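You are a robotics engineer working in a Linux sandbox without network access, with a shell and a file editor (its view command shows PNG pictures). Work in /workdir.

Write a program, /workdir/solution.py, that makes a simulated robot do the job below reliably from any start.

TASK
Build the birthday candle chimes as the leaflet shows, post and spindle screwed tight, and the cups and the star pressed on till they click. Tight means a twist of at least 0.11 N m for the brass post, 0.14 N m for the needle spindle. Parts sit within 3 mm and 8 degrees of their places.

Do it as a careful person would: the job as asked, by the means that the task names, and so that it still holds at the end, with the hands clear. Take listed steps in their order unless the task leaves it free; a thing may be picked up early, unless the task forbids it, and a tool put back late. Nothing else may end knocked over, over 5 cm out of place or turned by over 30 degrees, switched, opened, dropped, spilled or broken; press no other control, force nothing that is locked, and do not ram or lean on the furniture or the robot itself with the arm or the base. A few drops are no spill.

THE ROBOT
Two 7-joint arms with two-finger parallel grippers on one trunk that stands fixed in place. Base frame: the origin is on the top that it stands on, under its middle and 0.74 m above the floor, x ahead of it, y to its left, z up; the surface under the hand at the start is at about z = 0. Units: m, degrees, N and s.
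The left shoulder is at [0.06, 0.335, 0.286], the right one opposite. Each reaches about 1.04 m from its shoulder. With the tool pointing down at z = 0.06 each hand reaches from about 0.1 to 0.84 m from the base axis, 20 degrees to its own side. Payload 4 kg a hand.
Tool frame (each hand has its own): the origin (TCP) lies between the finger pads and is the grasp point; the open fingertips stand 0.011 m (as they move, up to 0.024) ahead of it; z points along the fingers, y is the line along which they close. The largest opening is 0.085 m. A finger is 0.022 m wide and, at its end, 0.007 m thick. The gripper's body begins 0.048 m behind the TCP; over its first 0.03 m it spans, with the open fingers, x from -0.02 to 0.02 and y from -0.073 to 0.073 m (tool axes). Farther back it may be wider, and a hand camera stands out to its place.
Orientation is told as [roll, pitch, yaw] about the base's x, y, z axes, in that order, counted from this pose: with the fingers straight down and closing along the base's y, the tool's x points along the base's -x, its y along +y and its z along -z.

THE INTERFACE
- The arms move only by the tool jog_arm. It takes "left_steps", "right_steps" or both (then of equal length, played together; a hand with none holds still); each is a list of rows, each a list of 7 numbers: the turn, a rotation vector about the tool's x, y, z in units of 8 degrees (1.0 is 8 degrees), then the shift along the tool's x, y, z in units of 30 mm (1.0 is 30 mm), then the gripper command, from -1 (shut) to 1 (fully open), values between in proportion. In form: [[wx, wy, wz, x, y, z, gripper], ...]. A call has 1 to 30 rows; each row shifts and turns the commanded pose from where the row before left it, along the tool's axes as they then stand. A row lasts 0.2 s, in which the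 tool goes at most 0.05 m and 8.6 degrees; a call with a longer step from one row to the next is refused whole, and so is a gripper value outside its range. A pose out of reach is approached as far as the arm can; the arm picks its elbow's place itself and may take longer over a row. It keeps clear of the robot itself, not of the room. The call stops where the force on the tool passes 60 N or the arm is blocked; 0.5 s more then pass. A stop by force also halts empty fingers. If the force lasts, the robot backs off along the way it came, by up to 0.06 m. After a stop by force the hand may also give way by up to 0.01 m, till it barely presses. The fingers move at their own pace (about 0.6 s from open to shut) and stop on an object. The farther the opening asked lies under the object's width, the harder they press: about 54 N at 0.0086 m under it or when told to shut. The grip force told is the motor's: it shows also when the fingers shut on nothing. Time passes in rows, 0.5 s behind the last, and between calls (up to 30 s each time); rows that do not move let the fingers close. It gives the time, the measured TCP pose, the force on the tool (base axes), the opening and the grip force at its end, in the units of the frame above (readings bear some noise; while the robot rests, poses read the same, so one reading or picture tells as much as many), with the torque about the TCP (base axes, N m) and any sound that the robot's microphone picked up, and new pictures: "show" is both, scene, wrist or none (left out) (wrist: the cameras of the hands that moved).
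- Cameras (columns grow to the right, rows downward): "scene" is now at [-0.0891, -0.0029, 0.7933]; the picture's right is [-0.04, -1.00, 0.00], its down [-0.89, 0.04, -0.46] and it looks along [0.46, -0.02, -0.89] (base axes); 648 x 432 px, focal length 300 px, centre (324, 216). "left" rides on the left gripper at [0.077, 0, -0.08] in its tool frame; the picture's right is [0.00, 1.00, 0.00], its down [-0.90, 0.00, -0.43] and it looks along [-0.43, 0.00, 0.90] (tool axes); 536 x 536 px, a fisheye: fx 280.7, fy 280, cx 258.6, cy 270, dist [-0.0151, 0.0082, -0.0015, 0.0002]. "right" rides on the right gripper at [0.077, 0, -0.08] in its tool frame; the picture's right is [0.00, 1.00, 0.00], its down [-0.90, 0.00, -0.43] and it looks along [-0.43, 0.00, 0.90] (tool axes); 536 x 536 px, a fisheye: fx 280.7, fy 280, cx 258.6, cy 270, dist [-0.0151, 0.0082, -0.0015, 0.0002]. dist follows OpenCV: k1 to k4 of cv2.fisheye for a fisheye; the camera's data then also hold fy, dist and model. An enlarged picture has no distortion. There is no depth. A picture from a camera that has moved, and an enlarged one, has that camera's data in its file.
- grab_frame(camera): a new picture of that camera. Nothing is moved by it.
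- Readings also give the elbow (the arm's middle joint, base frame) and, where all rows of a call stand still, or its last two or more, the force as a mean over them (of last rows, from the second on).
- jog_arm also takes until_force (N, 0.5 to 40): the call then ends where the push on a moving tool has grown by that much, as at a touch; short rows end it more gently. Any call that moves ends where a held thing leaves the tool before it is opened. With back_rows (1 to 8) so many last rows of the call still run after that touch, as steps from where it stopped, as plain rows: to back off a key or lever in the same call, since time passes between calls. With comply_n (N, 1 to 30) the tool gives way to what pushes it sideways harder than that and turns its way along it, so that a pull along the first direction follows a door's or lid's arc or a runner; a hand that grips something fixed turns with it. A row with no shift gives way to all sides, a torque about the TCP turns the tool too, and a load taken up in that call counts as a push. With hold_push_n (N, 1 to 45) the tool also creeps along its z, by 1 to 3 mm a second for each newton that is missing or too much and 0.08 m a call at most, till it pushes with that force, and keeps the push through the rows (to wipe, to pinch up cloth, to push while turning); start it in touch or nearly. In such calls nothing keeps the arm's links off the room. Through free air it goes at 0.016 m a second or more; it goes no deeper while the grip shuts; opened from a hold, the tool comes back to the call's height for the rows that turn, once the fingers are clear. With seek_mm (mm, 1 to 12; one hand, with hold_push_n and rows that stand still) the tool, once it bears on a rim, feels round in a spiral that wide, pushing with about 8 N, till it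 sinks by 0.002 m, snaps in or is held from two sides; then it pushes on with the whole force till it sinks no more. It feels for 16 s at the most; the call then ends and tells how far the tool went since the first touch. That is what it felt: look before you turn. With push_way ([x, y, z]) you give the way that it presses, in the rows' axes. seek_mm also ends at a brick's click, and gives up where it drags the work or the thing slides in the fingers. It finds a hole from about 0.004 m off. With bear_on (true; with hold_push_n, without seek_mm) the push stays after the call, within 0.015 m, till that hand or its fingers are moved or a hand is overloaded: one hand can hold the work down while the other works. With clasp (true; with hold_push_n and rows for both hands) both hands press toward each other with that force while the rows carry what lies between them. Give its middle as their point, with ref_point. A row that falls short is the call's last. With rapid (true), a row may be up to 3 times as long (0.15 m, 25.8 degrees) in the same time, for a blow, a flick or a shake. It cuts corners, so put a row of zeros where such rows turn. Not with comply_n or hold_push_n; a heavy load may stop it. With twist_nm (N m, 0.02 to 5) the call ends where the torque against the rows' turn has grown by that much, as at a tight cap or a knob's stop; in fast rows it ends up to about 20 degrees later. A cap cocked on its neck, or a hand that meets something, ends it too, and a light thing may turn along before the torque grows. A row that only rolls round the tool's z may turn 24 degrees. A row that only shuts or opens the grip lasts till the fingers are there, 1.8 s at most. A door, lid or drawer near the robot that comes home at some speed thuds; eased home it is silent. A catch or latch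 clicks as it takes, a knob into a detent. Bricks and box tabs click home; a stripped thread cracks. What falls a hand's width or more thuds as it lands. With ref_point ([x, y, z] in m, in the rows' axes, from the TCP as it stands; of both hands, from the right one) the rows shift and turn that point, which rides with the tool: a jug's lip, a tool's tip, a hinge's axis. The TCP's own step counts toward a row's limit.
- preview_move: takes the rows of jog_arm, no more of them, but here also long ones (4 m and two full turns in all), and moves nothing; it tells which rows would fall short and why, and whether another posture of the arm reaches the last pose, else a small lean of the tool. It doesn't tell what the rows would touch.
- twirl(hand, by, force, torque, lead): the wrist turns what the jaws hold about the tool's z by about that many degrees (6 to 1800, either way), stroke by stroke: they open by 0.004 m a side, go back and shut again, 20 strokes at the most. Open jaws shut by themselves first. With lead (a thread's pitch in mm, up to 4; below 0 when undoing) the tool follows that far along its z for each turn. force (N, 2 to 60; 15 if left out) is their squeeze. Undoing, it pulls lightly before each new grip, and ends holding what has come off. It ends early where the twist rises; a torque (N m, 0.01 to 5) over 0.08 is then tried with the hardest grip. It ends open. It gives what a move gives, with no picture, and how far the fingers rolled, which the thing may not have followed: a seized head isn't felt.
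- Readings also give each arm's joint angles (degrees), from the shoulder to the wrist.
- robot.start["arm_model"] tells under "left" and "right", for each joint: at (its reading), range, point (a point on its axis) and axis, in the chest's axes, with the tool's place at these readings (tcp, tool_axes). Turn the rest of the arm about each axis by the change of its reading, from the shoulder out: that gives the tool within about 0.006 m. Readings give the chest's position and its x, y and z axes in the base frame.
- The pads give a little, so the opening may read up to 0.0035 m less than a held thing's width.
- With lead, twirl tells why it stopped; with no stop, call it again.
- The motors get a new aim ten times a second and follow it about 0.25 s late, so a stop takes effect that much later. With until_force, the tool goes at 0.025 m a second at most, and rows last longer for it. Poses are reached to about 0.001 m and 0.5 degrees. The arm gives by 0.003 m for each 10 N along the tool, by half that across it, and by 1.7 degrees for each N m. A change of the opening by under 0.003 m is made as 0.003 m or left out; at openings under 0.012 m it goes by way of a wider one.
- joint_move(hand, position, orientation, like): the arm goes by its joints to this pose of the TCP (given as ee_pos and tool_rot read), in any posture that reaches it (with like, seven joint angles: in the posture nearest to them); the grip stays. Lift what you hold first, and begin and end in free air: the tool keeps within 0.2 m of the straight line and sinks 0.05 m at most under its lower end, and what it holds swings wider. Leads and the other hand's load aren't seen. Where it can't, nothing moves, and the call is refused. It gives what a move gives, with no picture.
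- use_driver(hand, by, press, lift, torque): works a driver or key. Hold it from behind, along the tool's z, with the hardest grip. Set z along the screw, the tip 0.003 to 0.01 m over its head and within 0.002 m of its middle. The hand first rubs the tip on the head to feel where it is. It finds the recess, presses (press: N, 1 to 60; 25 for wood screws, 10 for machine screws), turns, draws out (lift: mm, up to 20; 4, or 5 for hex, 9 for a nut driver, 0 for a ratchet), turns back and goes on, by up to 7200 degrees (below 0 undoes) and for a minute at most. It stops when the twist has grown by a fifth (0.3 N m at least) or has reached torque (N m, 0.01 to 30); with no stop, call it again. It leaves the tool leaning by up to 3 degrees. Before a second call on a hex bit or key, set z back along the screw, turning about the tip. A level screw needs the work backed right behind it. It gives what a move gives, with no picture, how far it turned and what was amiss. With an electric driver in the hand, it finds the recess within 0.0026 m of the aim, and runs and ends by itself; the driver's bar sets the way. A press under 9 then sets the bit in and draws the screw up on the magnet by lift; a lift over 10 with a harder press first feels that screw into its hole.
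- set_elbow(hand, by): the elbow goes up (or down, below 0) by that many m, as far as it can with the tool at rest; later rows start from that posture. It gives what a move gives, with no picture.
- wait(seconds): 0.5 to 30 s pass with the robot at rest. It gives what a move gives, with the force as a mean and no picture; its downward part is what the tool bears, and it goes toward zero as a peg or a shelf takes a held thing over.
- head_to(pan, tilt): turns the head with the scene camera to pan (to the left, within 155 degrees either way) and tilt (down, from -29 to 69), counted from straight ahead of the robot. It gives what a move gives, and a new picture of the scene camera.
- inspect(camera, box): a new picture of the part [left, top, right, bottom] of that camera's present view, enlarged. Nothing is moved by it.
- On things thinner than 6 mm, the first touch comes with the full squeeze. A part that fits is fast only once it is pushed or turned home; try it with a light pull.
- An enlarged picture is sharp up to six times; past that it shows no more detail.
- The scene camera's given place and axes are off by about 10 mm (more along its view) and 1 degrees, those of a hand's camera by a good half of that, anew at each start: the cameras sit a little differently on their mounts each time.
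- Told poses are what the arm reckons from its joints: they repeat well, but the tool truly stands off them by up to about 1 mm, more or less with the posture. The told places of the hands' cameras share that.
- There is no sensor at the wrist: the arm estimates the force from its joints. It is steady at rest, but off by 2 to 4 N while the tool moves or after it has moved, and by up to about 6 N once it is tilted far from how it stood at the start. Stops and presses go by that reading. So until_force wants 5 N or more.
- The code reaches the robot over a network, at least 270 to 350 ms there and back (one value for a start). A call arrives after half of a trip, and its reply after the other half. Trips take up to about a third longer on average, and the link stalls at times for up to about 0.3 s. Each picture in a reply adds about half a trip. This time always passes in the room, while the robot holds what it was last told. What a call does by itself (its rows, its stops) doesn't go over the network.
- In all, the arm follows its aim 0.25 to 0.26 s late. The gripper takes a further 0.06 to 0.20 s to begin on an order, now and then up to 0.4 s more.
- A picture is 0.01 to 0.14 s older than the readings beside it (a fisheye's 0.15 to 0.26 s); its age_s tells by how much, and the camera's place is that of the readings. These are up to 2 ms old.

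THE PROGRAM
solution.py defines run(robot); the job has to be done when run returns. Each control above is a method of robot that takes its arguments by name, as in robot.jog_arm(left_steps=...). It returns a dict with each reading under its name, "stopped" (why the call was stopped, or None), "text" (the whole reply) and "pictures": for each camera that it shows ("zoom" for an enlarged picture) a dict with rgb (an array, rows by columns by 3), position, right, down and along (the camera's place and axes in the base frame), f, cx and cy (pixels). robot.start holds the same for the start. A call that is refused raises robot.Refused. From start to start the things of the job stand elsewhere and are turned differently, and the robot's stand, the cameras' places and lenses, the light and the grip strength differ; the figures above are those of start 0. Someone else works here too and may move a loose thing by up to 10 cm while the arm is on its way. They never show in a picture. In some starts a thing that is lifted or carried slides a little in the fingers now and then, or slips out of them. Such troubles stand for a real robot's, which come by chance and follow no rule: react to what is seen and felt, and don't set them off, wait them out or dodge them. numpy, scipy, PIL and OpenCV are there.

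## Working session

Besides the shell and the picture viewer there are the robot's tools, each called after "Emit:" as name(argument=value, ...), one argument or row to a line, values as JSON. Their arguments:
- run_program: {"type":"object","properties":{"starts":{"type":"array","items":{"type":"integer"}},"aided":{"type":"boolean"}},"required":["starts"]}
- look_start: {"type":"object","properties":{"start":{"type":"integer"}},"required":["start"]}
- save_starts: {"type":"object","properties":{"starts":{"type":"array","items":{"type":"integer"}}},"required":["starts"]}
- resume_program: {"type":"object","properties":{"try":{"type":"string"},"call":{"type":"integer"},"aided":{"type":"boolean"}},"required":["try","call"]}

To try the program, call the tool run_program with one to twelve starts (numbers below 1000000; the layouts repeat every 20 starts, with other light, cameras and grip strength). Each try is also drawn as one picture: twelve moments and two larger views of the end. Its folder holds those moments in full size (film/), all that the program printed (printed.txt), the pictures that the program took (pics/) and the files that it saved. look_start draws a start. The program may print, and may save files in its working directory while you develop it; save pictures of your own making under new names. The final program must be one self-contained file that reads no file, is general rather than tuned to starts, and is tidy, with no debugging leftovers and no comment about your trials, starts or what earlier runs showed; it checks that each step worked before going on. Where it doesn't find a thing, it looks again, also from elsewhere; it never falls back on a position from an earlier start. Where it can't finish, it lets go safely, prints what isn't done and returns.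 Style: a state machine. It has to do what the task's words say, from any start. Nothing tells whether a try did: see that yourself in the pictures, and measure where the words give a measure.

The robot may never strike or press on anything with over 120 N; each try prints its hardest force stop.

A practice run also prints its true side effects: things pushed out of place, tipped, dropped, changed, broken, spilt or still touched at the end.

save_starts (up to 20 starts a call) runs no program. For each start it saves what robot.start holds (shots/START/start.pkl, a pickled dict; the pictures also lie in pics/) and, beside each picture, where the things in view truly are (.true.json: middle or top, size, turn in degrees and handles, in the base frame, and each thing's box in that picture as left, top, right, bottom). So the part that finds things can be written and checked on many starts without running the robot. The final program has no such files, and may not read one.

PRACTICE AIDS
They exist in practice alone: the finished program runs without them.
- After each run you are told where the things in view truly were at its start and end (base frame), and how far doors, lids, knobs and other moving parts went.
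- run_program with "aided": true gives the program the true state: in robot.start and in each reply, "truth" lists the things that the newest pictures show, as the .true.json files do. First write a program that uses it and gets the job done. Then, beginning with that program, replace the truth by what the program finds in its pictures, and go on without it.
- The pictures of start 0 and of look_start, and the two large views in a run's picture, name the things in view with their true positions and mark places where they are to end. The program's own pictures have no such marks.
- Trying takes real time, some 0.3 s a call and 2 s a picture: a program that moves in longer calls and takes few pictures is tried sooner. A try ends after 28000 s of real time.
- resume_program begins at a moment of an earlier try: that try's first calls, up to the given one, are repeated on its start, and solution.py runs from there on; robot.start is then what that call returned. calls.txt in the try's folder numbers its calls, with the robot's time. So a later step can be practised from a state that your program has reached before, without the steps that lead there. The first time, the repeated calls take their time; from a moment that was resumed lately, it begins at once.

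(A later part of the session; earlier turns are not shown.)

View /workdir/runs/002_start1/pics/000_scene.png

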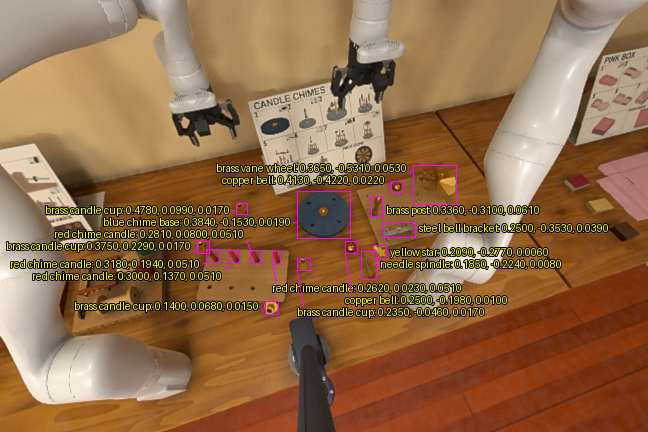

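```bash
cd /workdir; python3 -c "
import json,pickle
for s in range(20):
    d=pickle.load(open(f'shots/{s}/start.pkl','rb'))
    print('---',s,d['left_ee_pos'],d['right_ee_pos'],d['head pan, tilt'],d['pictures']['scene']['position'], d['pictures']['scene']['f'], d['pictures']['left']['f'],d['pictures']['right']['f'],d['chest position'])
    T={}
    for c in ['scene','left','right']:
        for t in json.load(open(f'shots/{s}/pics/000_{c}.true.json'))['things']:
            T[(t['name'],tuple(t['centre']))]=t
    for k in sorted(T):
        t=T[k]
        if 'chime candle' in k[0]:
            print('   candle',t['centre'],t['tilt'],end='')
            continue
        print('  ',t['name'],t['centre'],t['size'],t['yaw'],t['tilt'],{a:b for a,b in t.items() if a not in ['name','centre','size','yaw','tilt','box','foot_top_z']})
" > layouts.txt; head -c 29000 layouts.txt
```

```text
--- 0 [0.5162, 0.5178, 0.2753] [0.3737, -0.0436, 0.3275] [-2.3, 62.3] [-0.0891 -0.0029  0.7933] 300.5 280.7 280.7 [-0.0001, -0.0001, 0.2856]
   blue chime base [0.216, 0.05, 0.019] [0.17, 0.17, 0.038] 171.0 0 {}
   brass candle cup [0.182, 0.217, 0.017] [0.036, 0.036, 0.033] 95.0 0 {}
   brass candle cup [0.197, 0.421, 0.017] [0.036, 0.036, 0.033] 106.0 0 {}
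   brass candle cup [0.348, 0.437, 0.015] [0.036, 0.036, 0.033] -27.0 41 {}
   brass candle cup [0.441, 0.328, 0.017] [0.036, 0.036, 0.033] -118.0 0 {}
   brass post [0.346, -0.143, 0.061] [0.022, 0.022, 0.097] -97.0 0 {}
   brass vane wheel [0.416, -0.301, 0.053] [0.128, 0.128, 0.094] -91.0 7 {}
   copper bell [0.199, -0.207, 0.016] [0.036, 0.036, 0.02] 64.0 21 {}
   copper bell [0.468, -0.134, 0.016] [0.036, 0.036, 0.02] 99.0 23 {}
   needle spindle [0.234, -0.419, 0.008] [0.022, 0.022, 0.088] 11.0 97 {}
   candle [0.358, 0.387, 0.051] 0   candle [0.361, 0.327, 0.051] 0   candle [0.363, 0.267, 0.051] 0   candle [0.365, 0.207, 0.051] 0   steel bell bracket [0.256, -0.177, 0.039] [0.104, 0.022, 0.034] -97.0 0 {}
   yellow star [0.313, -0.151, 0.018] [0.038, 0.014, 0.048] 92.0 97 {}
--- 1 [0.5349, 0.0954, 0.2666] [0.4702, -0.2716, 0.3429] [-17.1, 57.6] [-0.086  -0.0228  0.7995] 279.1 280.7 280.7 [-0.0001, 0.0001, 0.2858]
   blue chime base [0.384, -0.153, 0.019] [0.17, 0.17, 0.038] -97.0 0 {}
   brass candle cup [0.14, 0.068, 0.015] [0.036, 0.036, 0.033] -120.0 42 {}
   brass candle cup [0.235, -0.046, 0.017] [0.036, 0.036, 0.033] -103.0 0 {}
   brass candle cup [0.375, 0.229, 0.017] [0.036, 0.036, 0.033] 147.0 0 {}
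   brass candle cup [0.478, 0.099, 0.017] [0.036, 0.036, 0.033] -126.0 0 {}
   brass post [0.336, -0.31, 0.061] [0.022, 0.022, 0.097] -91.0 0 {}
   brass vane wheel [0.365, -0.531, 0.053] [0.128, 0.128, 0.094] -17.0 7 {}
   copper bell [0.25, -0.198, 0.01] [0.036, 0.036, 0.02] -64.0 0 {}
   copper bell [0.413, -0.422, 0.022] [0.036, 0.036, 0.02] 28.0 0 {}
   needle spindle [0.185, -0.224, 0.008] [0.022, 0.022, 0.088] -82.0 97 {}
   candle [0.262, 0.023, 0.051] 0   candle [0.281, 0.08, 0.051] 0   candle [0.3, 0.137, 0.051] 0   candle [0.318, 0.194, 0.051] 0   steel bell bracket [0.25, -0.353, 0.039] [0.104, 0.022, 0.034] -91.0 0 {}
   yellow star [0.209, -0.277, 0.006] [0.038, 0.014, 0.048] -60.0 97 {}
--- 2 [0.4231, 0.1801, 0.3212] [0.4351, -0.1484, 0.3253] [-9.2, 63.6] [-0.0917 -0.0111  0.7918] 294.6 280.7 280.7 [-0.0001, -0.0, 0.2859]
   blue chime base [0.219, -0.095, 0.019] [0.17, 0.17, 0.038] -86.0 0 {}
   brass candle cup [0.137, 0.097, 0.017] [0.036, 0.036, 0.033] 0.0 0 {}
   brass candle cup [0.208, 0.321, 0.017] [0.036, 0.036, 0.033] -61.0 0 {}
   brass candle cup [0.362, 0.141, 0.017] [0.036, 0.036, 0.033] -92.0 0 {}
   brass candle cup [0.426, 0.146, 0.017] [0.036, 0.036, 0.033] -23.0 0 {}
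   brass post [0.294, -0.305, 0.061] [0.022, 0.022, 0.097] -94.0 0 {}
   brass vane wheel [0.313, -0.471, 0.065] [0.128, 0.128, 0.094] -94.0 0 {}
   copper bell [0.117, -0.255, 0.01] [0.036, 0.036, 0.02] -47.0 0 {}
   copper bell [0.139, -0.501, 0.01] [0.036, 0.036, 0.02] 93.0 0 {}
   needle spindle [0.415, -0.465, 0.015] [0.022, 0.022, 0.088] 34.0 107 {}
   candle [0.297, 0.044, 0.051] 0   candle [0.304, 0.104, 0.051] 0   candle [0.31, 0.163, 0.051] 0   candle [0.317, 0.223, 0.051] 0   steel bell bracket [0.206, -0.344, 0.039] [0.104, 0.022, 0.034] -94.0 0 {}
   yellow star [0.444, -0.068, 0.006] [0.038, 0.014, 0.048] 131.0 97 {}
--- 3 [0.4619, 0.2854, 0.2497] [0.4506, -0.0913, 0.2532] [3.9, 63.3] [-0.0907  0.0047  0.7921] 296.9 280.7 280.7 [0.0, 0.0001, 0.2858]
   blue chime base [0.211, 0.054, 0.019] [0.17, 0.17, 0.038] 87.0 0 {}
   brass candle cup [0.161, 0.332, 0.015] [0.036, 0.036, 0.033] -101.0 41 {}
   brass candle cup [0.428, 0.396, 0.017] [0.036, 0.036, 0.033] 89.0 0 {}
   brass candle cup [0.43, 0.304, 0.017] [0.036, 0.036, 0.033] 169.0 0 {}
   brass candle cup [0.45, 0.141, 0.017] [0.036, 0.036, 0.033] 121.0 0 {}
   brass post [0.358, -0.143, 0.061] [0.022, 0.022, 0.097] -98.0 0 {}
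   brass vane wheel [0.44, -0.333, 0.053] [0.128, 0.128, 0.094] 98.0 7 {}
   copper bell [0.224, -0.334, 0.022] [0.036, 0.036, 0.02] 9.0 0 {}
   copper bell [0.417, -0.176, 0.022] [0.036, 0.036, 0.02] -155.0 0 {}
   needle spindle [0.383, 0.117, 0.008] [0.022, 0.022, 0.088] 77.0 97 {}
   candle [0.264, 0.233, 0.051] 0   candle [0.286, 0.288, 0.051] 0   candle [0.308, 0.344, 0.051] 0   candle [0.33, 0.4, 0.051] 0   steel bell bracket [0.267, -0.176, 0.039] [0.104, 0.022, 0.034] -98.0 0 {}
   yellow star [0.157, -0.297, 0.006] [0.038, 0.014, 0.048] 162.0 97 {}
--- 4 [0.5196, 0.516, 0.2808] [0.3759, 0.012, 0.2434] [-5.6, 68.8] [-0.0989 -0.0059  0.7859] 305.5 280.7 280.7 [0.0001, -0.0001, 0.2858]
   blue chime base [0.177, 0.052, 0.019] [0.17, 0.17, 0.038] -156.0 0 {}
   brass candle cup [0.209, 0.453, 0.017] [0.036, 0.036, 0.033] -16.0 0 {}
   brass candle cup [0.369, 0.462, 0.017] [0.036, 0.036, 0.033] -161.0 0 {}
   brass candle cup [0.417, 0.383, 0.017] [0.036, 0.036, 0.033] 46.0 0 {}
   brass candle cup [0.418, 0.271, 0.017] [0.036, 0.036, 0.033] -8.0 0 {}
   brass post [0.347, -0.111, 0.061] [0.022, 0.022, 0.097] -87.0 0 {}
   brass vane wheel [0.448, -0.286, 0.053] [0.128, 0.128, 0.094] -25.0 7 {}
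   copper bell [0.174, -0.361, 0.01] [0.036, 0.036, 0.02] -22.0 0 {}
   copper bell [0.19, -0.187, 0.01] [0.036, 0.036, 0.02] 82.0 0 {}
   needle spindle [0.471, 0.19, 0.008] [0.022, 0.022, 0.088] 9.0 97 {}
   candle [0.359, 0.21, 0.051] 0   candle [0.359, 0.27, 0.051] 0   candle [0.359, 0.33, 0.051] 0   candle [0.359, 0.39, 0.051] 0   steel bell bracket [0.265, -0.16, 0.039] [0.104, 0.022, 0.034] -87.0 0 {}
   yellow star [0.394, -0.106, 0.018] [0.038, 0.014, 0.048] 71.0 97 {}
--- 5 [0.4756, 0.4088, 0.2447] [0.4568, -0.056, 0.267] [3.6, 63.7] [-0.0911  0.0043  0.7917] 335.9 280.7 280.7 [0.0001, -0.0001, 0.2857]
   blue chime base [0.253, 0.047, 0.019] [0.17, 0.17, 0.038] -178.0 0 {}
   brass candle cup [0.154, 0.245, 0.017] [0.036, 0.036, 0.033] -159.0 0 {}
   brass candle cup [0.18, 0.478, 0.017] [0.036, 0.036, 0.033] 45.0 0 {}
   brass candle cup [0.408, 0.372, 0.017] [0.036, 0.036, 0.033] -105.0 0 {}
   brass candle cup [0.419, 0.294, 0.017] [0.036, 0.036, 0.033] -105.0 0 {}
   brass post [0.294, -0.105, 0.061] [0.022, 0.022, 0.097] -90.0 0 {}
   brass vane wheel [0.39, -0.309, 0.053] [0.128, 0.128, 0.094] 12.0 5 {}
   copper bell [0.287, -0.386, 0.01] [0.036, 0.036, 0.02] 158.0 0 {}
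   copper bell [0.344, -0.133, 0.022] [0.036, 0.036, 0.02] 177.0 0 {}
   needle spindle [0.138, -0.107, 0.008] [0.022, 0.022, 0.088] -123.0 97 {}
   candle [0.314, 0.19, 0.051] 0   candle [0.314, 0.25, 0.051] 0   candle [0.315, 0.31, 0.051] 0   candle [0.315, 0.37, 0.051] 0   steel bell bracket [0.209, -0.15, 0.039] [0.104, 0.022, 0.034] -90.0 0 {}
   yellow star [0.19, -0.318, 0.018] [0.038, 0.014, 0.048] 149.0 97 {}
--- 6 [0.4778, 0.2586, 0.3182] [0.4261, -0.1738, 0.3052] [-21.9, 68.8] [-0.1031 -0.0228  0.7859] 295.6 280.7 280.7 [-0.0, -0.0001, 0.2858]
   blue chime base [0.358, -0.059, 0.019] [0.17, 0.17, 0.038] -14.0 0 {}
   brass candle cup [0.214, 0.257, 0.017] [0.036, 0.036, 0.033] 90.0 0 {}
   brass candle cup [0.225, 0.326, 0.017] [0.036, 0.036, 0.033] -155.0 0 {}
   brass candle cup [0.295, 0.35, 0.017] [0.036, 0.036, 0.033] 9.0 0 {}
   brass candle cup [0.419, 0.143, 0.017] [0.036, 0.036, 0.033] -121.0 0 {}
   brass post [0.332, -0.204, 0.06] [0.022, 0.022, 0.097] -90.0 0 {}
   brass vane wheel [0.181, -0.43, 0.053] [0.128, 0.128, 0.094] 94.0 7 {}
   copper bell [0.174, -0.321, 0.01] [0.036, 0.036, 0.02] 173.0 0 {}
   copper bell [0.404, -0.252, 0.022] [0.036, 0.036, 0.02] 160.0 0 {}
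   needle spindle [0.336, -0.326, 0.02] [0.022, 0.022, 0.088] -9.0 97 {}
   candle [0.36, 0.279, 0.051] 0   candle [0.361, 0.219, 0.051] 0   candle [0.363, 0.159, 0.051] 0   candle [0.364, 0.099, 0.051] 0   steel bell bracket [0.247, -0.25, 0.039] [0.104, 0.022, 0.034] -90.0 0 {}
   yellow star [0.206, -0.068, 0.006] [0.038, 0.014, 0.048] 65.0 97 {}
--- 7 [0.4239, 0.1768, 0.3491] [0.4862, -0.2437, 0.2554] [-13.6, 65.5] [-0.0955 -0.0156  0.7895] 314.6 280.7 280.7 [0.0001, 0.0002, 0.2858]
   blue chime base [0.314, -0.05, 0.019] [0.17, 0.17, 0.038] -90.0 0 {}
   brass candle cup [0.192, 0.298, 0.017] [0.036, 0.036, 0.033] -154.0 0 {}
   brass candle cup [0.194, -0.016, 0.017] [0.036, 0.036, 0.033] -71.0 0 {}
   brass candle cup [0.431, 0.317, 0.017] [0.036, 0.036, 0.033] -42.0 0 {}
   brass candle cup [0.434, 0.252, 0.017] [0.036, 0.036, 0.033] -131.0 0 {}
   brass post [0.38, -0.206, 0.061] [0.022, 0.022, 0.097] -90.0 0 {}
   brass vane wheel [0.405, -0.425, 0.053] [0.128, 0.128, 0.094] -76.0 7 {}
   copper bell [0.178, -0.344, 0.01] [0.036, 0.036, 0.02] 5.0 0 {}
   copper bell [0.179, -0.147, 0.01] [0.036, 0.036, 0.02] 155.0 0 {}
   needle spindle [0.438, -0.006, 0.008] [0.022, 0.022, 0.088] -3.0 97 {}
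   candle [0.353, 0.128, 0.051] 0   candle [0.353, 0.188, 0.051] 0   candle [0.353, 0.248, 0.051] 0   candle [0.353, 0.308, 0.051] 0   steel bell bracket [0.295, -0.251, 0.039] [0.104, 0.022, 0.034] -90.0 0 {}
   yellow star [0.451, -0.273, 0.018] [0.038, 0.014, 0.048] -165.0 97 {}
--- 8 [0.4791, 0.4005, 0.3105] [0.3748, -0.0248, 0.2801] [-5.4, 61.9] [-0.0887 -0.0067  0.7939] 273.4 280.7 280.7 [0.0001, 0.0001, 0.2856]
   blue chime base [0.258, 0.05, 0.019] [0.17, 0.17, 0.038] 83.0 0 {}
   brass candle cup [0.178, 0.222, 0.017] [0.036, 0.036, 0.033] -2.0 0 {}
   brass candle cup [0.205, 0.373, 0.017] [0.036, 0.036, 0.033] -177.0 0 {}
   brass candle cup [0.431, 0.071, 0.017] [0.036, 0.036, 0.033] -64.0 0 {}
   brass candle cup [0.439, 0.307, 0.015] [0.036, 0.036, 0.033] -140.0 41 {}
   brass post [0.357, -0.122, 0.061] [0.022, 0.022, 0.097] -87.0 0 {}
   brass vane wheel [0.37, -0.371, 0.053] [0.128, 0.128, 0.094] 8.0 7 {}
   copper bell [0.18, -0.093, 0.01] [0.036, 0.036, 0.02] -175.0 0 {}
   copper bell [0.196, -0.193, 0.01] [0.036, 0.036, 0.02] -118.0 0 {}
   needle spindle [0.171, -0.231, 0.008] [0.022, 0.022, 0.088] 107.0 97 {}
   candle [0.378, 0.245, 0.051] 0   candle [0.382, 0.305, 0.051] 0   candle [0.386, 0.365, 0.051] 0   candle [0.39, 0.424, 0.051] 0   steel bell bracket [0.275, -0.171, 0.039] [0.104, 0.022, 0.034] -87.0 0 {}
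   yellow star [0.439, -0.006, 0.006] [0.038, 0.014, 0.048] -54.0 97 {}
--- 9 [0.4121, 0.3543, 0.2926] [0.3763, -0.0019, 0.2613] [-5.3, 63.0] [-0.0902 -0.0064  0.7926] 262.6 280.7 280.7 [0.0001, -0.0002, 0.2859]
   blue chime base [0.194, 0.044, 0.019] [0.17, 0.17, 0.038] 171.0 0 {}
   brass candle cup [0.173, 0.218, 0.017] [0.036, 0.036, 0.033] 164.0 0 {}
   brass candle cup [0.202, 0.382, 0.017] [0.036, 0.036, 0.033] 121.0 0 {}
   brass candle cup [0.37, 0.469, 0.017] [0.036, 0.036, 0.033] 171.0 0 {}
   brass candle cup [0.378, 0.058, 0.017] [0.036, 0.036, 0.033] -4.0 0 {}
   brass post [0.373, -0.12, 0.061] [0.022, 0.022, 0.097] -96.0 0 {}
   brass vane wheel [0.385, -0.356, 0.053] [0.128, 0.128, 0.094] 22.0 7 {}
   copper bell [0.192, -0.159, 0.01] [0.036, 0.036, 0.02] -33.0 0 {}
   copper bell [0.209, -0.323, 0.01] [0.036, 0.036, 0.02] 40.0 0 {}
   needle spindle [0.402, -0.195, 0.02] [0.022, 0.022, 0.088] -49.0 97 {}
   candle [0.37, 0.189, 0.051] 0   candle [0.372, 0.249, 0.051] 0   candle [0.374, 0.309, 0.051] 0   candle [0.377, 0.369, 0.051] 0   steel bell bracket [0.284, -0.156, 0.039] [0.104, 0.022, 0.034] -96.0 0 {}
   yellow star [0.411, -0.05, 0.006] [0.038, 0.014, 0.048] 6.0 97 {}
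--- 10 [0.4498, 0.0946, 0.2673] [0.4692, -0.2744, 0.3296] [-12.5, 63.7] [-0.0926 -0.0149  0.7917] 276.6 280.7 280.7 [-0.0002, 0.0, 0.2857]
   blue chime base [0.239, -0.099, 0.019] [0.17, 0.17, 0.038] -94.0 0 {}
   brass candle cup [0.117, 0.095, 0.017] [0.036, 0.036, 0.033] -23.0 0 {}
   brass candle cup [0.212, 0.338, 0.017] [0.036, 0.036, 0.033] -138.0 0 {}
   brass candle cup [0.381, 0.063, 0.017] [0.036, 0.036, 0.033] 151.0 0 {}
   brass candle cup [0.398, -0.116, 0.017] [0.036, 0.036, 0.033] 44.0 0 {}
   brass post [0.272, -0.25, 0.061] [0.022, 0.022, 0.097] -91.0 0 {}
   brass vane wheel [0.327, -0.478, 0.053] [0.128, 0.128, 0.094] -13.0 7 {}
   copper bell [0.37, -0.207, 0.01] [0.036, 0.036, 0.02] -170.0 0 {}
   copper bell [0.428, -0.374, 0.01] [0.036, 0.036, 0.02] 180.0 0 {}
   needle spindle [0.283, -0.323, 0.02] [0.022, 0.022, 0.088] -6.0 97 {}
   candle [0.295, 0.065, 0.051] 0   candle [0.298, 0.125, 0.051] 0   candle [0.302, 0.185, 0.051] 0   candle [0.306, 0.244, 0.051] 0   steel bell bracket [0.186, -0.293, 0.039] [0.104, 0.022, 0.034] -91.0 0 {}
   yellow star [0.199, -0.532, 0.006] [0.038, 0.014, 0.048] -127.0 97 {}
--- 11 [0.3702, 0.2727, 0.34] [0.4466, -0.1114, 0.2611] [1.5, 65.7] [-0.094   0.0017  0.7893] 269.2 280.7 280.7 [0.0, -0.0002, 0.2857]
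   blue chime base [0.286, -0.03, 0.019] [0.17, 0.17, 0.038] -177.0 0 {}
   brass candle cup [0.186, 0.199, 0.017] [0.036, 0.036, 0.033] 162.0 0 {}
   brass candle cup [0.207, 0.124, 0.017] [0.036, 0.036, 0.033] 14.0 0 {}
   brass candle cup [0.256, 0.34, 0.015] [0.036, 0.036, 0.033] 133.0 41 {}
   brass candle cup [0.443, 0.293, 0.017] [0.036, 0.036, 0.033] 43.0 0 {}
   brass post [0.35, -0.223, 0.061] [0.022, 0.022, 0.097] -86.0 0 {}
   brass vane wheel [0.457, -0.375, 0.053] [0.128, 0.128, 0.094] 154.0 7 {}
   copper bell [0.166, -0.398, 0.01] [0.036, 0.036, 0.02] 127.0 0 {}
   copper bell [0.189, -0.315, 0.01] [0.036, 0.036, 0.02] -25.0 0 {}
   needle spindle [0.175, -0.237, 0.008] [0.022, 0.022, 0.088] -4.0 97 {}
   candle [0.359, 0.11, 0.051] 0   candle [0.359, 0.17, 0.051] 0   candle [0.359, 0.23, 0.051] 0   candle [0.359, 0.29, 0.051] 0   steel bell bracket [0.269, -0.274, 0.039] [0.104, 0.022, 0.034] -86.0 0 {}
   yellow star [0.473, 0.024, 0.006] [0.038, 0.014, 0.048] 117.0 97 {}
--- 12 [0.4294, 0.164, 0.2838] [0.5039, -0.204, 0.2605] [-9.9, 60.2] [-0.0839 -0.0134  0.7903] 310.3 280.7 280.7 [0.0002, 0.0001, 0.2858]
   blue chime base [0.335, -0.044, 0.019] [0.17, 0.17, 0.038] -89.0 0 {}
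   brass candle cup [0.173, 0.173, 0.017] [0.036, 0.036, 0.033] 180.0 0 {}
   brass candle cup [0.188, 0.063, 0.017] [0.036, 0.036, 0.033] -73.0 0 {}
   brass candle cup [0.215, 0.244, 0.017] [0.036, 0.036, 0.033] -53.0 0 {}
   brass candle cup [0.224, 0.372, 0.017] [0.036, 0.036, 0.033] -164.0 0 {}
   brass post [0.351, -0.215, 0.061] [0.022, 0.022, 0.097] -88.0 0 {}
   brass vane wheel [0.454, -0.418, 0.053] [0.128, 0.128, 0.094] -73.0 5 {}
   copper bell [0.185, -0.279, 0.01] [0.036, 0.036, 0.02] 159.0 0 {}
   copper bell [0.455, -0.177, 0.017] [0.036, 0.036, 0.02] -148.0 29 {}
   needle spindle [0.191, -0.095, 0.008] [0.022, 0.022, 0.088] 168.0 97 {}
   candle [0.407, 0.291, 0.051] 0   candle [0.408, 0.232, 0.051] 0   candle [0.41, 0.172, 0.051] 0   candle [0.411, 0.112, 0.051] 0   steel bell bracket [0.268, -0.263, 0.039] [0.104, 0.022, 0.034] -88.0 0 {}
   yellow star [0.187, -0.434, 0.006] [0.038, 0.014, 0.048] -141.0 97 {}
--- 13 [0.4786, 0.4057, 0.3506] [0.4561, -0.0586, 0.2474] [-1.8, 62.3] [-0.089  -0.0022  0.7935] 254.8 280.7 280.7 [0.0001, 0.0, 0.2857]
   blue chime base [0.266, 0.048, 0.019] [0.17, 0.17, 0.038] -11.0 0 {}
   brass candle cup [0.221, 0.255, 0.017] [0.036, 0.036, 0.033] 179.0 0 {}
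   brass candle cup [0.229, 0.388, 0.015] [0.036, 0.036, 0.033] 129.0 41 {}
   brass candle cup [0.421, 0.176, 0.017] [0.036, 0.036, 0.033] 87.0 0 {}
   brass candle cup [0.421, 0.24, 0.017] [0.036, 0.036, 0.033] 154.0 0 {}
   brass post [0.331, -0.13, 0.061] [0.022, 0.022, 0.097] -91.0 0 {}
   brass vane wheel [0.382, -0.337, 0.053] [0.128, 0.128, 0.094] 59.0 7 {}
   copper bell [0.163, -0.306, 0.01] [0.036, 0.036, 0.02] -146.0 0 {}
   copper bell [0.449, -0.176, 0.017] [0.036, 0.036, 0.02] -34.0 25 {}
   needle spindle [0.465, -0.076, 0.008] [0.022, 0.022, 0.088] 27.0 97 {}
   candle [0.359, 0.21, 0.051] 0   candle [0.359, 0.27, 0.051] 0   candle [0.359, 0.33, 0.051] 0   candle [0.359, 0.39, 0.051] 0   steel bell bracket [0.245, -0.174, 0.039] [0.104, 0.022, 0.034] -91.0 0 {}
   yellow star [0.288, -0.224, 0.018] [0.038, 0.014, 0.048] 5.0 97 {}
--- 14 [0.3884, 0.2456, 0.3023] [0.4509, -0.0917, 0.2597] [11.3, 63.4] [-0.092   0.0136  0.792 ] 261.6 280.7 280.7 [0.0, -0.0002, 0.2857]
   blue chime base [0.341, 0.04, 0.019] [0.17, 0.17, 0.038] -87.0 0 {}
   brass candle cup [0.19, 0.115, 0.017] [0.036, 0.036, 0.033] -146.0 0 {}
   brass candle cup [0.209, 0.196, 0.017] [0.036, 0.036, 0.033] -112.0 0 {}
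   brass candle cup [0.318, 0.487, 0.017] [0.036, 0.036, 0.033] 35.0 0 {}
   brass candle cup [0.454, 0.29, 0.017] [0.036, 0.036, 0.033] 78.0 0 {}
   brass post [0.376, -0.115, 0.061] [0.022, 0.022, 0.097] -91.0 0 {}
   brass vane wheel [0.402, -0.281, 0.065] [0.128, 0.128, 0.094] -91.0 0 {}
   copper bell [0.161, -0.214, 0.01] [0.036, 0.036, 0.02] -102.0 0 {}
   copper bell [0.239, -0.336, 0.017] [0.036, 0.036, 0.02] -81.0 27 {}
   needle spindle [0.273, -0.238, 0.021] [0.022, 0.022, 0.088] -177.0 94 {}
   candle [0.359, 0.21, 0.051] 0   candle [0.359, 0.27, 0.051] 0   candle [0.359, 0.33, 0.051] 0   candle [0.359, 0.39, 0.051] 0   steel bell bracket [0.29, -0.158, 0.039] [0.104, 0.022, 0.034] -91.0 0 {}
   yellow star [0.503, -0.266, 0.006] [0.038, 0.014, 0.048] 71.0 97 {}
--- 15 [0.4676, 0.2777, 0.2659] [0.4421, -0.1241, 0.3126] [-2.9, 62.8] [-0.0898 -0.0035  0.7928] 333.3 280.7 280.7 [-0.0, -0.0002, 0.2858]
   blue chime base [0.253, 0.027, 0.019] [0.17, 0.17, 0.038] -92.0 0 {}
   brass candle cup [0.218, 0.308, 0.017] [0.036, 0.036, 0.033] -164.0 0 {}
   brass candle cup [0.251, 0.467, 0.017] [0.036, 0.036, 0.033] -160.0 0 {}
   brass candle cup [0.342, 0.473, 0.017] [0.036, 0.036, 0.033] 117.0 0 {}
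   brass candle cup [0.392, 0.15, 0.017] [0.036, 0.036, 0.033] 42.0 0 {}
   brass post [0.376, -0.142, 0.061] [0.022, 0.022, 0.097] -95.0 0 {}
   brass vane wheel [0.401, -0.372, 0.053] [0.128, 0.128, 0.094] -46.0 7 {}
   copper bell [0.188, -0.224, 0.01] [0.036, 0.036, 0.02] -72.0 0 {}
   copper bell [0.339, -0.243, 0.022] [0.036, 0.036, 0.02] -28.0 0 {}
   needle spindle [0.444, 0.038, 0.008] [0.022, 0.022, 0.088] 64.0 97 {}
   candle [0.359, 0.21, 0.051] 0   candle [0.359, 0.27, 0.051] 0   candle [0.359, 0.33, 0.051] 0   candle [0.359, 0.39, 0.051] 0   steel bell bracket [0.287, -0.18, 0.039] [0.104, 0.022, 0.034] -95.0 0 {}
   yellow star [0.268, -0.399, 0.011] [0.038, 0.014, 0.048] 17.0 111 {}
--- 16 [0.5108, 0.4318, 0.2675] [0.3756, -0.01, 0.3493] [-0.6, 62.4] [-0.0892 -0.0008  0.7931] 245.8 280.7 280.7 [0.0, -0.0, 0.2859]
   blue chime base [0.27, 0.038, 0.019] [0.17, 0.17, 0.038] 84.0 0 {}
   brass candle cup [0.196, 0.367, 0.017] [0.036, 0.036, 0.033] -46.0 0 {}
   brass candle cup [0.409, 0.438, 0.017] [0.036, 0.036, 0.033] 135.0 0 {}
   brass candle cup [0.429, 0.343, 0.017] [0.036, 0.036, 0.033] -71.0 0 {}
   brass candle cup [0.45, 0.008, 0.017] [0.036, 0.036, 0.033] 131.0 0 {}
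   brass post [0.344, -0.105, 0.061] [0.022, 0.022, 0.097] -90.0 0 {}
   brass vane wheel [0.374, -0.27, 0.065] [0.128, 0.128, 0.094] -90.0 0 {}
   copper bell [0.331, -0.382, 0.01] [0.036, 0.036, 0.02] 155.0 0 {}
   copper bell [0.435, -0.089, 0.022] [0.036, 0.036, 0.02] -64.0 0 {}
   needle spindle [0.181, -0.284, 0.008] [0.022, 0.022, 0.088] -70.0 97 {}
   candle [0.359, 0.21, 0.051] 0   candle [0.359, 0.27, 0.051] 0   candle [0.359, 0.33, 0.051] 0   candle [0.359, 0.39, 0.051] 0   steel bell bracket [0.259, -0.15, 0.039] [0.104, 0.022, 0.034] -90.0 0 {}
   yellow star [0.208, -0.34, 0.009] [0.038, 0.014, 0.048] 52.0 85 {}
--- 17 [0.3746, -0.036, 0.2589] [0.4032, -0.3648, 0.3264] [-24.1, 60.0] [-0.0924 -0.0302  0.7962] 289.3 280.7 280.7 [0.0001, -0.0002, 0.2856]
   blue chime base [0.282, -0.17, 0.019] [0.17, 0.17, 0.038] -84.0 0 {}
   brass candle cup [0.337, 0.283, 0.017] [0.036, 0.036, 0.033] -89.0 0 {}
   brass candle cup [0.424, 0.156, 0.017] [0.036, 0.036, 0.033] -98.0 0 {}
   brass candle cup [0.435, 0.084, 0.017] [0.036, 0.036, 0.033] 120.0 0 {}
   brass candle cup [0.455, -0.039, 0.017] [0.036, 0.036, 0.033] -144.0 0 {}
   brass post [0.34, -0.322, 0.061] [0.022, 0.022, 0.097] -89.0 0 {}
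   brass vane wheel [0.392, -0.546, 0.053] [0.128, 0.128, 0.094] 172.0 7 {}
   copper bell [0.173, -0.405, 0.01] [0.036, 0.036, 0.02] 150.0 0 {}
   copper bell [0.273, -0.609, 0.01] [0.036, 0.036, 0.02] 32.0 0 {}
   needle spindle [0.447, -0.283, 0.015] [0.022, 0.022, 0.088] 26.0 107 {}
   candle [0.203, 0.179, 0.051] 0   candle [0.226, 0.123, 0.051] 0   candle [0.249, 0.068, 0.051] 0   candle [0.272, 0.012, 0.051] 0   steel bell bracket [0.256, -0.368, 0.039] [0.104, 0.022, 0.034] -89.0 0 {}
   yellow star [0.209, -0.327, 0.01] [0.038, 0.014, 0.048] 175.0 83 {}
--- 18 [0.4637, 0.5559, 0.3384] [0.3744, 0.0376, 0.3205] [5.7, 64.3] [-0.0923  0.0067  0.7909] 324.2 280.7 280.7 [-0.0001, -0.0001, 0.286]
   blue chime base [0.383, 0.159, 0.019] [0.17, 0.17, 0.038] 170.0 0 {}
   brass candle cup [0.164, 0.227, 0.017] [0.036, 0.036, 0.033] -169.0 0 {}
   brass candle cup [0.202, 0.435, 0.017] [0.036, 0.036, 0.033] 82.0 0 {}
   brass candle cup [0.227, 0.553, 0.017] [0.036, 0.036, 0.033] -155.0 0 {}
   brass candle cup [0.439, 0.496, 0.017] [0.036, 0.036, 0.033] -106.0 0 {}
   brass post [0.244, -0.027, 0.061] [0.022, 0.022, 0.097] -79.0 0 {}
   brass vane wheel [0.243, -0.323, 0.053] [0.128, 0.128, 0.094] -99.0 7 {}
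   copper bell [0.125, -0.12, 0.016] [0.036, 0.036, 0.02] -162.0 24 {}
   copper bell [0.284, -0.154, 0.022] [0.036, 0.036, 0.02] 154.0 0 {}
   needle spindle [0.165, 0.094, 0.008] [0.022, 0.022, 0.088] -123.0 97 {}
   candle [0.359, 0.31, 0.051] 0   candle [0.359, 0.37, 0.051] 0   candle [0.359, 0.43, 0.051] 0   candle [0.359, 0.49, 0.051] 0   steel bell bracket [0.17, -0.088, 0.039] [0.104, 0.022, 0.034] -79.0 0 {}
   yellow star [0.142, -0.218, 0.012] [0.038, 0.014, 0.048] -62.0 113 {}
--- 19 [0.3628, 0.0983, 0.343] [0.4275, -0.17, 0.3269] [-8.0, 60.9] [-0.0877 -0.0101  0.7952] 252.7 280.7 280.7 [0.0, 0.0, 0.2858]
   blue chime base [0.351, -0.063, 0.019] [0.17, 0.17, 0.038] -84.0 0 {}
   brass candle cup [0.218, 0.346, 0.017] [0.036, 0.036, 0.033] -97.0 0 {}
   brass candle cup [0.269, 0.238, 0.015] [0.036, 0.036, 0.033] 178.0 43 {}
   brass candle cup [0.287, 0.1, 0.015] [0.036, 0.036, 0.033] 171.0 41 {}
   brass candle cup [0.452, 0.222, 0.015] [0.036, 0.036, 0.033] -134.0 41 {}
   brass post [0.355, -0.23, 0.061] [0.022, 0.022, 0.097] -88.0 0 {}
   brass vane wheel [0.409, -0.453, 0.053] [0.128, 0.128, 0.094] 79.0 7 {}
   copper bell [0.171, -0.192, 0.01] [0.036, 0.036, 0.02] -114.0 0 {}
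   copper bell [0.444, -0.289, 0.022] [0.036, 0.036, 0.02] -44.0 0 {}
   needle spindle [0.216, 0.0, 0.008] [0.022, 0.022, 0.088] -85.0 97 {}
   candle [0.384, 0.134, 0.051] 0   candle [0.393, 0.193, 0.051] 0   candle [0.403, 0.252, 0.051] 0   candle [0.412, 0.311, 0.051] 0   steel bell bracket [0.271, -0.277, 0.039] [0.104, 0.022, 0.034] -88.0 0 {}
   yellow star [0.181, -0.353, 0.006] [0.038, 0.014, 0.048] -118.0 97 {}
```

```bash
mkdir -p /workdir/dev && cd /workdir && cat > dev/lib0.py <<'EOF'
import numpy as np, cv2, pickle
from scipy.spatial.transform import Rotation as Rot
R0 = np.diag([-1., 1., -1.])
def rpy2R(rpy): return Rot.from_euler('xyz', rpy, degrees=True).as_matrix() @ R0
def R2rpy(R): return Rot.from_matrix(R @ R0).as_euler('xyz', degrees=True)
class X:
    def __init__(s, robot):
        s.r = robot; s.last = robot.start; s.g = {'left':1.,'right':1.}
    def pose(s, h): return np.array(s.last[h+'_ee_pos']), rpy2R(s.last[h+'_tool_rot'])
    def up(s, rep):
        s.last = {**s.last, **rep}; return rep
    def rows(s, h, p, R, g, step=0.04, dang=8.0):
        p0, Ra = s.pose(h)
        rv = Rot.from_matrix(Ra.T @ R).as_rotvec()
        n = int(max(1, np.ceil(np.linalg.norm(p-p0)/step), np.ceil(np.degrees(np.linalg.norm(rv))/dang)))
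        out = []; Rc = Ra
        for i in range(n):
            out.append([*(np.degrees(rv)/n/8), *(Rc.T @ (p-p0)/n/0.03), g])
            Rc = Rc @ Rot.from_rotvec(rv/n).as_matrix()
        return [[float(v) for v in r] for r in out]
    def go(s, h, p, R=None, g=None, step=0.04, **kw):
        if R is None: R = s.pose(h)[1]
        if g is not None: s.g[h] = g
        rows = s.rows(h, np.array(p, float), R, s.g[h], step)
        while rows:
            rep = s.up(s.r.jog_arm(**{h+'_steps': rows[:30]}, **kw)); rows = rows[30:]
            if rep['stopped']: print('STOP', rep['stopped']); break
        return rep
def save(name, pic):
    cv2.imwrite(name+'.png', pic['rgb'][..., ::-1]); pickle.dump(pic, open(name+'.pkl','wb'))
EOF
cat dev/lib0.py > solution.py; cat >> solution.py <<'EOF'
def run(robot):
    x = X(robot)
    r = x.go('right', [0.35,-0.35,0.33]); print(r['text'])
    r = robot.head_to(pan=2, tilt=45); print(r['text'])
    save('scene', r['pictures']['scene'])
    for i,b in enumerate([[230,130,430,290],[240,140,340,215],[320,140,420,215],[240,200,340,275],[320,200,420,275]]):
        z = robot.inspect(camera='scene', box=b); save(f'z{i}', z['pictures']['zoom'])
    print(z['text'])
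    r = x.go('right', [0.42,0.03,0.25], rpy2R([0,-25,0]), show='wrist'); print(r['text'])
    save('w', r['pictures']['right'])
    for i,b in enumerate([[100,60,430,330],[120,80,270,200],[250,80,400,200],[120,180,270,300],[250,180,400,300]]):
        z = robot.inspect(camera='right', box=b); save(f'wz{i}', z['pictures']['zoom'])
    print(z['text']); print({k:v for k,v in z['pictures']['zoom'].items() if k!='rgb'}, z['pictures']['zoom']['rgb'].shape)
EOF
```

```text
(no output)
```

Emit:
run_program(
  starts=[0],
  aided=true,
)

```text
start 0: the program ran to its end; ended at 16 s after 13 calls; force stops 0; side effects: none; picture: runs/003_start0/film.png
truly, at the start (base frame, m): blue chime base middle [0.216, 0.05, 0.019], turned 171.0 degrees; red chime candle middle [0.358, 0.387, 0.051], turned -88.0 degrees; red chime candle middle [0.361, 0.327, 0.051], turned -88.0 degrees; red chime candle middle [0.363, 0.267, 0.051], turned -88.0 degrees; red chime candle middle [0.365, 0.207, 0.051], turned -88.0 degrees; steel bell bracket middle [0.256, -0.177, 0.039], turned -97.0 degrees; copper bell middle [0.468, -0.134, 0.016], turned 99.0 degrees; copper bell middle [0.199, -0.207, 0.016], turned 64.0 degrees; brass vane wheel middle [0.416, -0.301, 0.053], turned -91.0 degrees; brass candle cup middle [0.197, 0.421, 0.017], turned 106.0 degrees; brass candle cup middle [0.348, 0.437, 0.015], turned -27.0 degrees; brass candle cup middle [0.182, 0.217, 0.017], turned 95.0 degrees; brass candle cup middle [0.441, 0.328, 0.017], turned -118.0 degrees; brass post middle [0.346, -0.143, 0.061], turned -97.0 degrees; needle spindle middle [0.234, -0.419, 0.008], turned 11.0 degrees; yellow star middle [0.313, -0.151, 0.018], turned 92.0 degrees
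truly, at the end (base frame, m): blue chime base middle [0.216, 0.05, 0.019], turned 171.0 degrees; red chime candle middle [0.358, 0.387, 0.051], turned -88.0 degrees; red chime candle middle [0.361, 0.327, 0.051], turned -88.0 degrees; red chime candle middle [0.363, 0.267, 0.051], turned -88.0 degrees; red chime candle middle [0.365, 0.207, 0.051], turned -88.0 degrees; steel bell bracket middle [0.256, -0.177, 0.039], turned -97.0 degrees; copper bell middle [0.468, -0.134, 0.016], turned 99.0 degrees; copper bell middle [0.199, -0.207, 0.016], turned 64.0 degrees; brass vane wheel middle [0.416, -0.301, 0.053], turned -91.0 degrees; brass candle cup middle [0.197, 0.421, 0.017], turned 106.0 degrees; brass candle cup middle [0.348, 0.437, 0.015], turned -27.0 degrees; brass candle cup middle [0.182, 0.217, 0.017], turned 95.0 degrees; brass candle cup middle [0.441, 0.328, 0.017], turned -118.0 degrees; brass post middle [0.346, -0.143, 0.061], turned -97.0 degrees; needle spindle middle [0.234, -0.419, 0.008], turned 11.0 degrees; yellow star middle [0.313, -0.151, 0.018], turned 92.0 degrees
.05, 0.01]
left_width: 0.0852
left_finger_force: 0.0
left_joint angles: [4.0, 30.6, 44.7, 78.7, -21.4, 79.3, -139.4]
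left_elbow: [0.2779, 0.322, 0.6461]
right_ee_pos: [0.349, -0.3494, 0.3296]
right_tool_rot: [0.0, 0.0, 0.0]
right_contact_force: [-0.8, 2.1, -1.6]
right_ft_torque: [-0.32, -0.15, 0.01]
right_width: 0.0852
right_finger_force: 0.1
right_joint angles: [63.5, -8.3, 60.3, 106.1, 7.3, 78.1, 175.1]
right_elbow: [0.0428, -0.3831, 0.7031]
right joints allow a turn about the tool's z of: [350.0, -70.0]
chest position: [-0.0001, -0.0001, 0.2856]
chest axes: [[1.0, 0.0, 0.0], [0.0, 1.0, 0.0], [0.0, 0.0, 1.0]]
head pan, tilt: [-2.3, 62.3]
time: 5.7
left_ee_pos: [0.5162, 0.5178, 0.2752]
left_tool_rot: [0.0, 0.0, 0.0]
left_contact_force: [0.5, -0.1, -0.2]
left_ft_torque: [0.03, 0.05, 0.01]
left_width: 0.0852
left_finger_force: 0.1
left_joint angles: [4.0, 30.6, 44.7, 78.7, -21.4, 79.3, -139.4]
left_elbow: [0.2779, 0.322, 0.6461]
right_ee_pos: [0.3491, -0.3495, 0.3297]
right_tool_rot: [0.0, 0.0, 0.0]
right_contact_force: [-0.8, 2.3, -1.6]
right_ft_torque: [-0.34, -0.12, 0.01]
right_width: 0.0852
right_finger_force: 0.1
right_joint angles: [63.4, -8.2, 60.2, 106.1, 7.3, 78.1, 175.0]
right_elbow: [0.0428, -0.3831, 0.7031]
chest position: [-0.0001, -0.0001, 0.2856]
chest axes: [[1.0, 0.0, 0.0], [0.0, 1.0, 0.0], [0.0, 0.0, 1.0]]
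head pan, tilt: [2.0, 45.0]
5.76 times; it has an f, cx and cy of its own
time: 12.8
left_ee_pos: [0.5162, 0.5177, 0.2752]
left_tool_rot: [0.0, 0.0, 0.0]
left_contact_force: [0.4, -0.1, -0.1]
left_ft_torque: [0.02, 0.05, 0.01]
left_width: 0.0852
left_finger_force: 0.0
left_joint angles: [4.0, 30.6, 44.7, 78.7, -21.4, 79.3, -139.4]
left_elbow: [0.2779, 0.322, 0.6461]
right_ee_pos: [0.421, 0.0282, 0.2501]
right_tool_rot: [0.0, -25.0, -0.1]
right_contact_force: [-0.3, 0.3, 0.7]
right_ft_torque: [-0.02, -0.03, -0.04]
right_width: 0.0852
right_finger_force: 0.0
right_joint angles: [83.7, 23.0, 37.3, 98.5, 7.4, 46.9, 124.9]
right_elbow: [0.085, -0.164, 0.6721]
right joints allow a turn about the tool's z of: [360.0, -60.0]
chest position: [-0.0001, -0.0001, 0.2856]
chest axes: [[1.0, 0.0, 0.0], [0.0, 1.0, 0.0], [0.0, 0.0, 1.0]]
head pan, tilt: [2.0, 45.0]
3.14 times; it has an f, cx and cy of its own
{'position': array([0.3169, 0.028 , 0.291 ]), 'right': array([2.4e-03, 1.0e+00, 7.0e-04]), 'down': array([ 0.6369, -0.002 ,  0.771 ]), 'along': array([ 0.771 , -0.0014, -0.6369]), 'f': 880.3, 'cx': 27.7, 'cy': 377.8, 'age_s': 0.166} (536, 536, 3)
```

```bash
cd /workdir; ls -R runs/003_start0; cat runs/003_start0/calls.txt
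```

```text
runs/003_start0:
calls.txt
film
film.png
pics
printed.txt
scene.pkl
scene.png
solution.py
w.pkl
w.png
wz0.pkl
wz0.png
wz1.pkl
wz1.png
wz2.pkl
wz2.png
wz3.pkl
wz3.png
wz4.pkl
wz4.png
z0.pkl
z0.png
z1.pkl
z1.png
z2.pkl
z2.png
z3.pkl
z3.png
z4.pkl
z4.png

runs/003_start0/film:
00_0s.png
01_0s.png
02_6s.png
03_6s.png
04_6s.png
05_6s.png
06_13s.png
07_13s.png
08_13s.png
09_13s.png
10_16s.png
11_16s.png

runs/003_start0/pics:
000_left.json
000_left.png
000_right.json
000_right.png
000_scene.json
000_scene.png
002_scene.json
002_scene.png
003_zoom.json
003_zoom.png
004_zoom.json
004_zoom.png
005_zoom.json
005_zoom.png
006_zoom.json
006_zoom.png
007_zoom.json
007_zoom.png
008_right.json
008_right.png
010_zoom.json
010_zoom.png
011_zoom.json
011_zoom.png
012_zoom.json
012_zoom.png
013_zoom.json
013_zoom.png
014_zoom.json
014_zoom.png
1 4.0 s jog_arm
2 5.7 s head_to
3 6.3 s inspect
4 7.0 s inspect
5 7.6 s inspect
6 8.3 s inspect
7 8.9 s inspect
8 12.8 s jog_arm
9 13.4 s inspect
10 14.1 s inspect
11 14.7 s inspect
12 15.4 s inspect
13 16.0 s inspect
```

View /workdir/runs/003_start0/z0.png

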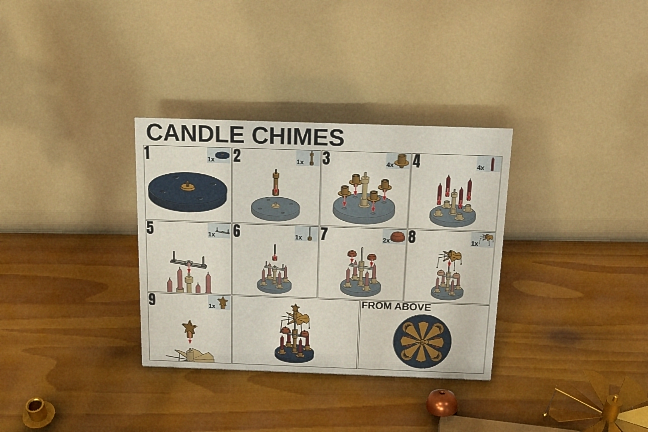

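View /workdir/runs/003_start0/w.png

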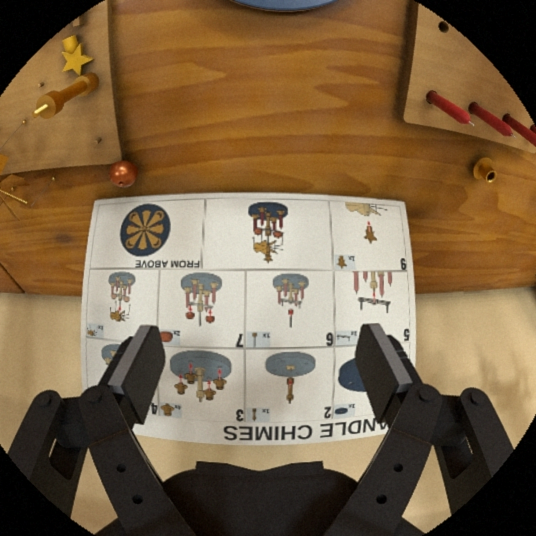

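```bash
cd /workdir; cat dev/lib0.py > solution.py; cat >> solution.py <<'EOF'
def proj(pic, P):
    d = np.array(P)-pic['position']; x,y,z = d@pic['right'], d@pic['down'], d@pic['along']
    r = np.hypot(x,y); th = np.arctan2(r,z); k=pic['dist']
    td = th*(1+k[0]*th**2+k[1]*th**4+k[2]*th**6+k[3]*th**8)
    return pic['cx']+pic['f']*td*x/r, pic['cy']+pic['fy']*td*y/r
def run(robot):
    x = X(robot)
    n=0
    for (px,py,pz,pitch) in [(0.52,0.11,0.27,-35),(0.52,-0.05,0.27,-35),(0.53,0.11,0.19,-45),(0.53,-0.05,0.19,-45)]:
        r = x.go('right', [px,py,pz], rpy2R([0,pitch-25,0]), show='wrist'); print(r['right_ee_pos'], r['right_tool_rot'])
        save(f'w{n}', r['pictures']['right'])
        z = robot.inspect(camera='right', box=[130,60,400,330]); save(f'wz{n}', z['pictures']['zoom']); n+=1
EOF
```

```text
(no output)
```

Emit:
run_program(
  starts=[0],
  aided=true,
)

```text
start 0: the program ran to its end; ended at 12 s after 8 calls; force stops 0; side effects: none; picture: runs/004_start0/film.png
truly, at the start (base frame, m): blue chime base middle [0.216, 0.05, 0.019], turned 171.0 degrees; red chime candle middle [0.358, 0.387, 0.051], turned -88.0 degrees; red chime candle middle [0.361, 0.327, 0.051], turned -88.0 degrees; red chime candle middle [0.363, 0.267, 0.051], turned -88.0 degrees; red chime candle middle [0.365, 0.207, 0.051], turned -88.0 degrees; steel bell bracket middle [0.256, -0.177, 0.039], turned -97.0 degrees; copper bell middle [0.468, -0.134, 0.016], turned 99.0 degrees; copper bell middle [0.199, -0.207, 0.016], turned 64.0 degrees; brass vane wheel middle [0.416, -0.301, 0.053], turned -91.0 degrees; brass candle cup middle [0.197, 0.421, 0.017], turned 106.0 degrees; brass candle cup middle [0.348, 0.437, 0.015], turned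 -27.0 degrees; brass candle cup middle [0.182, 0.217, 0.017], turned 95.0 degrees; brass candle cup middle [0.441, 0.328, 0.017], turned -118.0 degrees; brass post middle [0.346, -0.143, 0.061], turned -97.0 degrees; needle spindle middle [0.234, -0.419, 0.008], turned 11.0 degrees; yellow star middle [0.313, -0.151, 0.018], turned 92.0 degrees
truly, at the end (base frame, m): blue chime base middle [0.216, 0.05, 0.019], turned 171.0 degrees; red chime candle middle [0.358, 0.387, 0.051], turned -88.0 degrees; red chime candle middle [0.361, 0.327, 0.051], turned -88.0 degrees; red chime candle middle [0.363, 0.267, 0.051], turned -88.0 degrees; red chime candle middle [0.365, 0.207, 0.051], turned -88.0 degrees; steel bell bracket middle [0.256, -0.177, 0.039], turned -97.0 degrees; copper bell middle [0.468, -0.134, 0.016], turned 99.0 degrees; copper bell middle [0.199, -0.207, 0.016], turned 64.0 degrees; brass candle cup middle [0.197, 0.421, 0.017], turned 106.0 degrees; brass candle cup middle [0.348, 0.437, 0.015], turned -27.0 degrees; brass candle cup middle [0.182, 0.217, 0.017], turned 95.0 degrees; brass candle cup middle [0.441, 0.328, 0.017], turned -118.0 degrees; brass post middle [0.346, -0.143, 0.061], turned -97.0 degrees; yellow star middle [0.313, -0.151, 0.018], turned 92.0 degrees; chimes leaflet middle [0.608, 0.011, 0.133], turned -92.0 degrees; green wool bobbin middle [0.409, 0.585, 0.063], turned -90.0 degrees
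[0.5199, 0.1102, 0.2693] [-0.6, -59.9, 0.4]
[0.5196, -0.0503, 0.2697] [0.6, -60.1, -0.2]
[0.5309, 0.1091, 0.1904] [-0.3, -69.7, -0.1]
[0.5311, -0.0495, 0.1901] [0.3, -70.2, 0.3]
```

```bash
cd /workdir/runs/004_start0; python3 -c "
import cv2,numpy as np
im=[cv2.imread(f'w{i}.png')[::-1,::-1] for i in range(4)]
cv2.imwrite('/tmp/a.png',np.vstack([np.hstack(im[:2]),np.hstack(im[2:])]))
im=[cv2.imread(f'wz{i}.png')[::-1,::-1] for i in range(4)]
cv2.imwrite('/tmp/b.png',np.vstack([np.hstack(im[:2]),np.hstack(im[2:])]))
"
```

```text
(no output)
```

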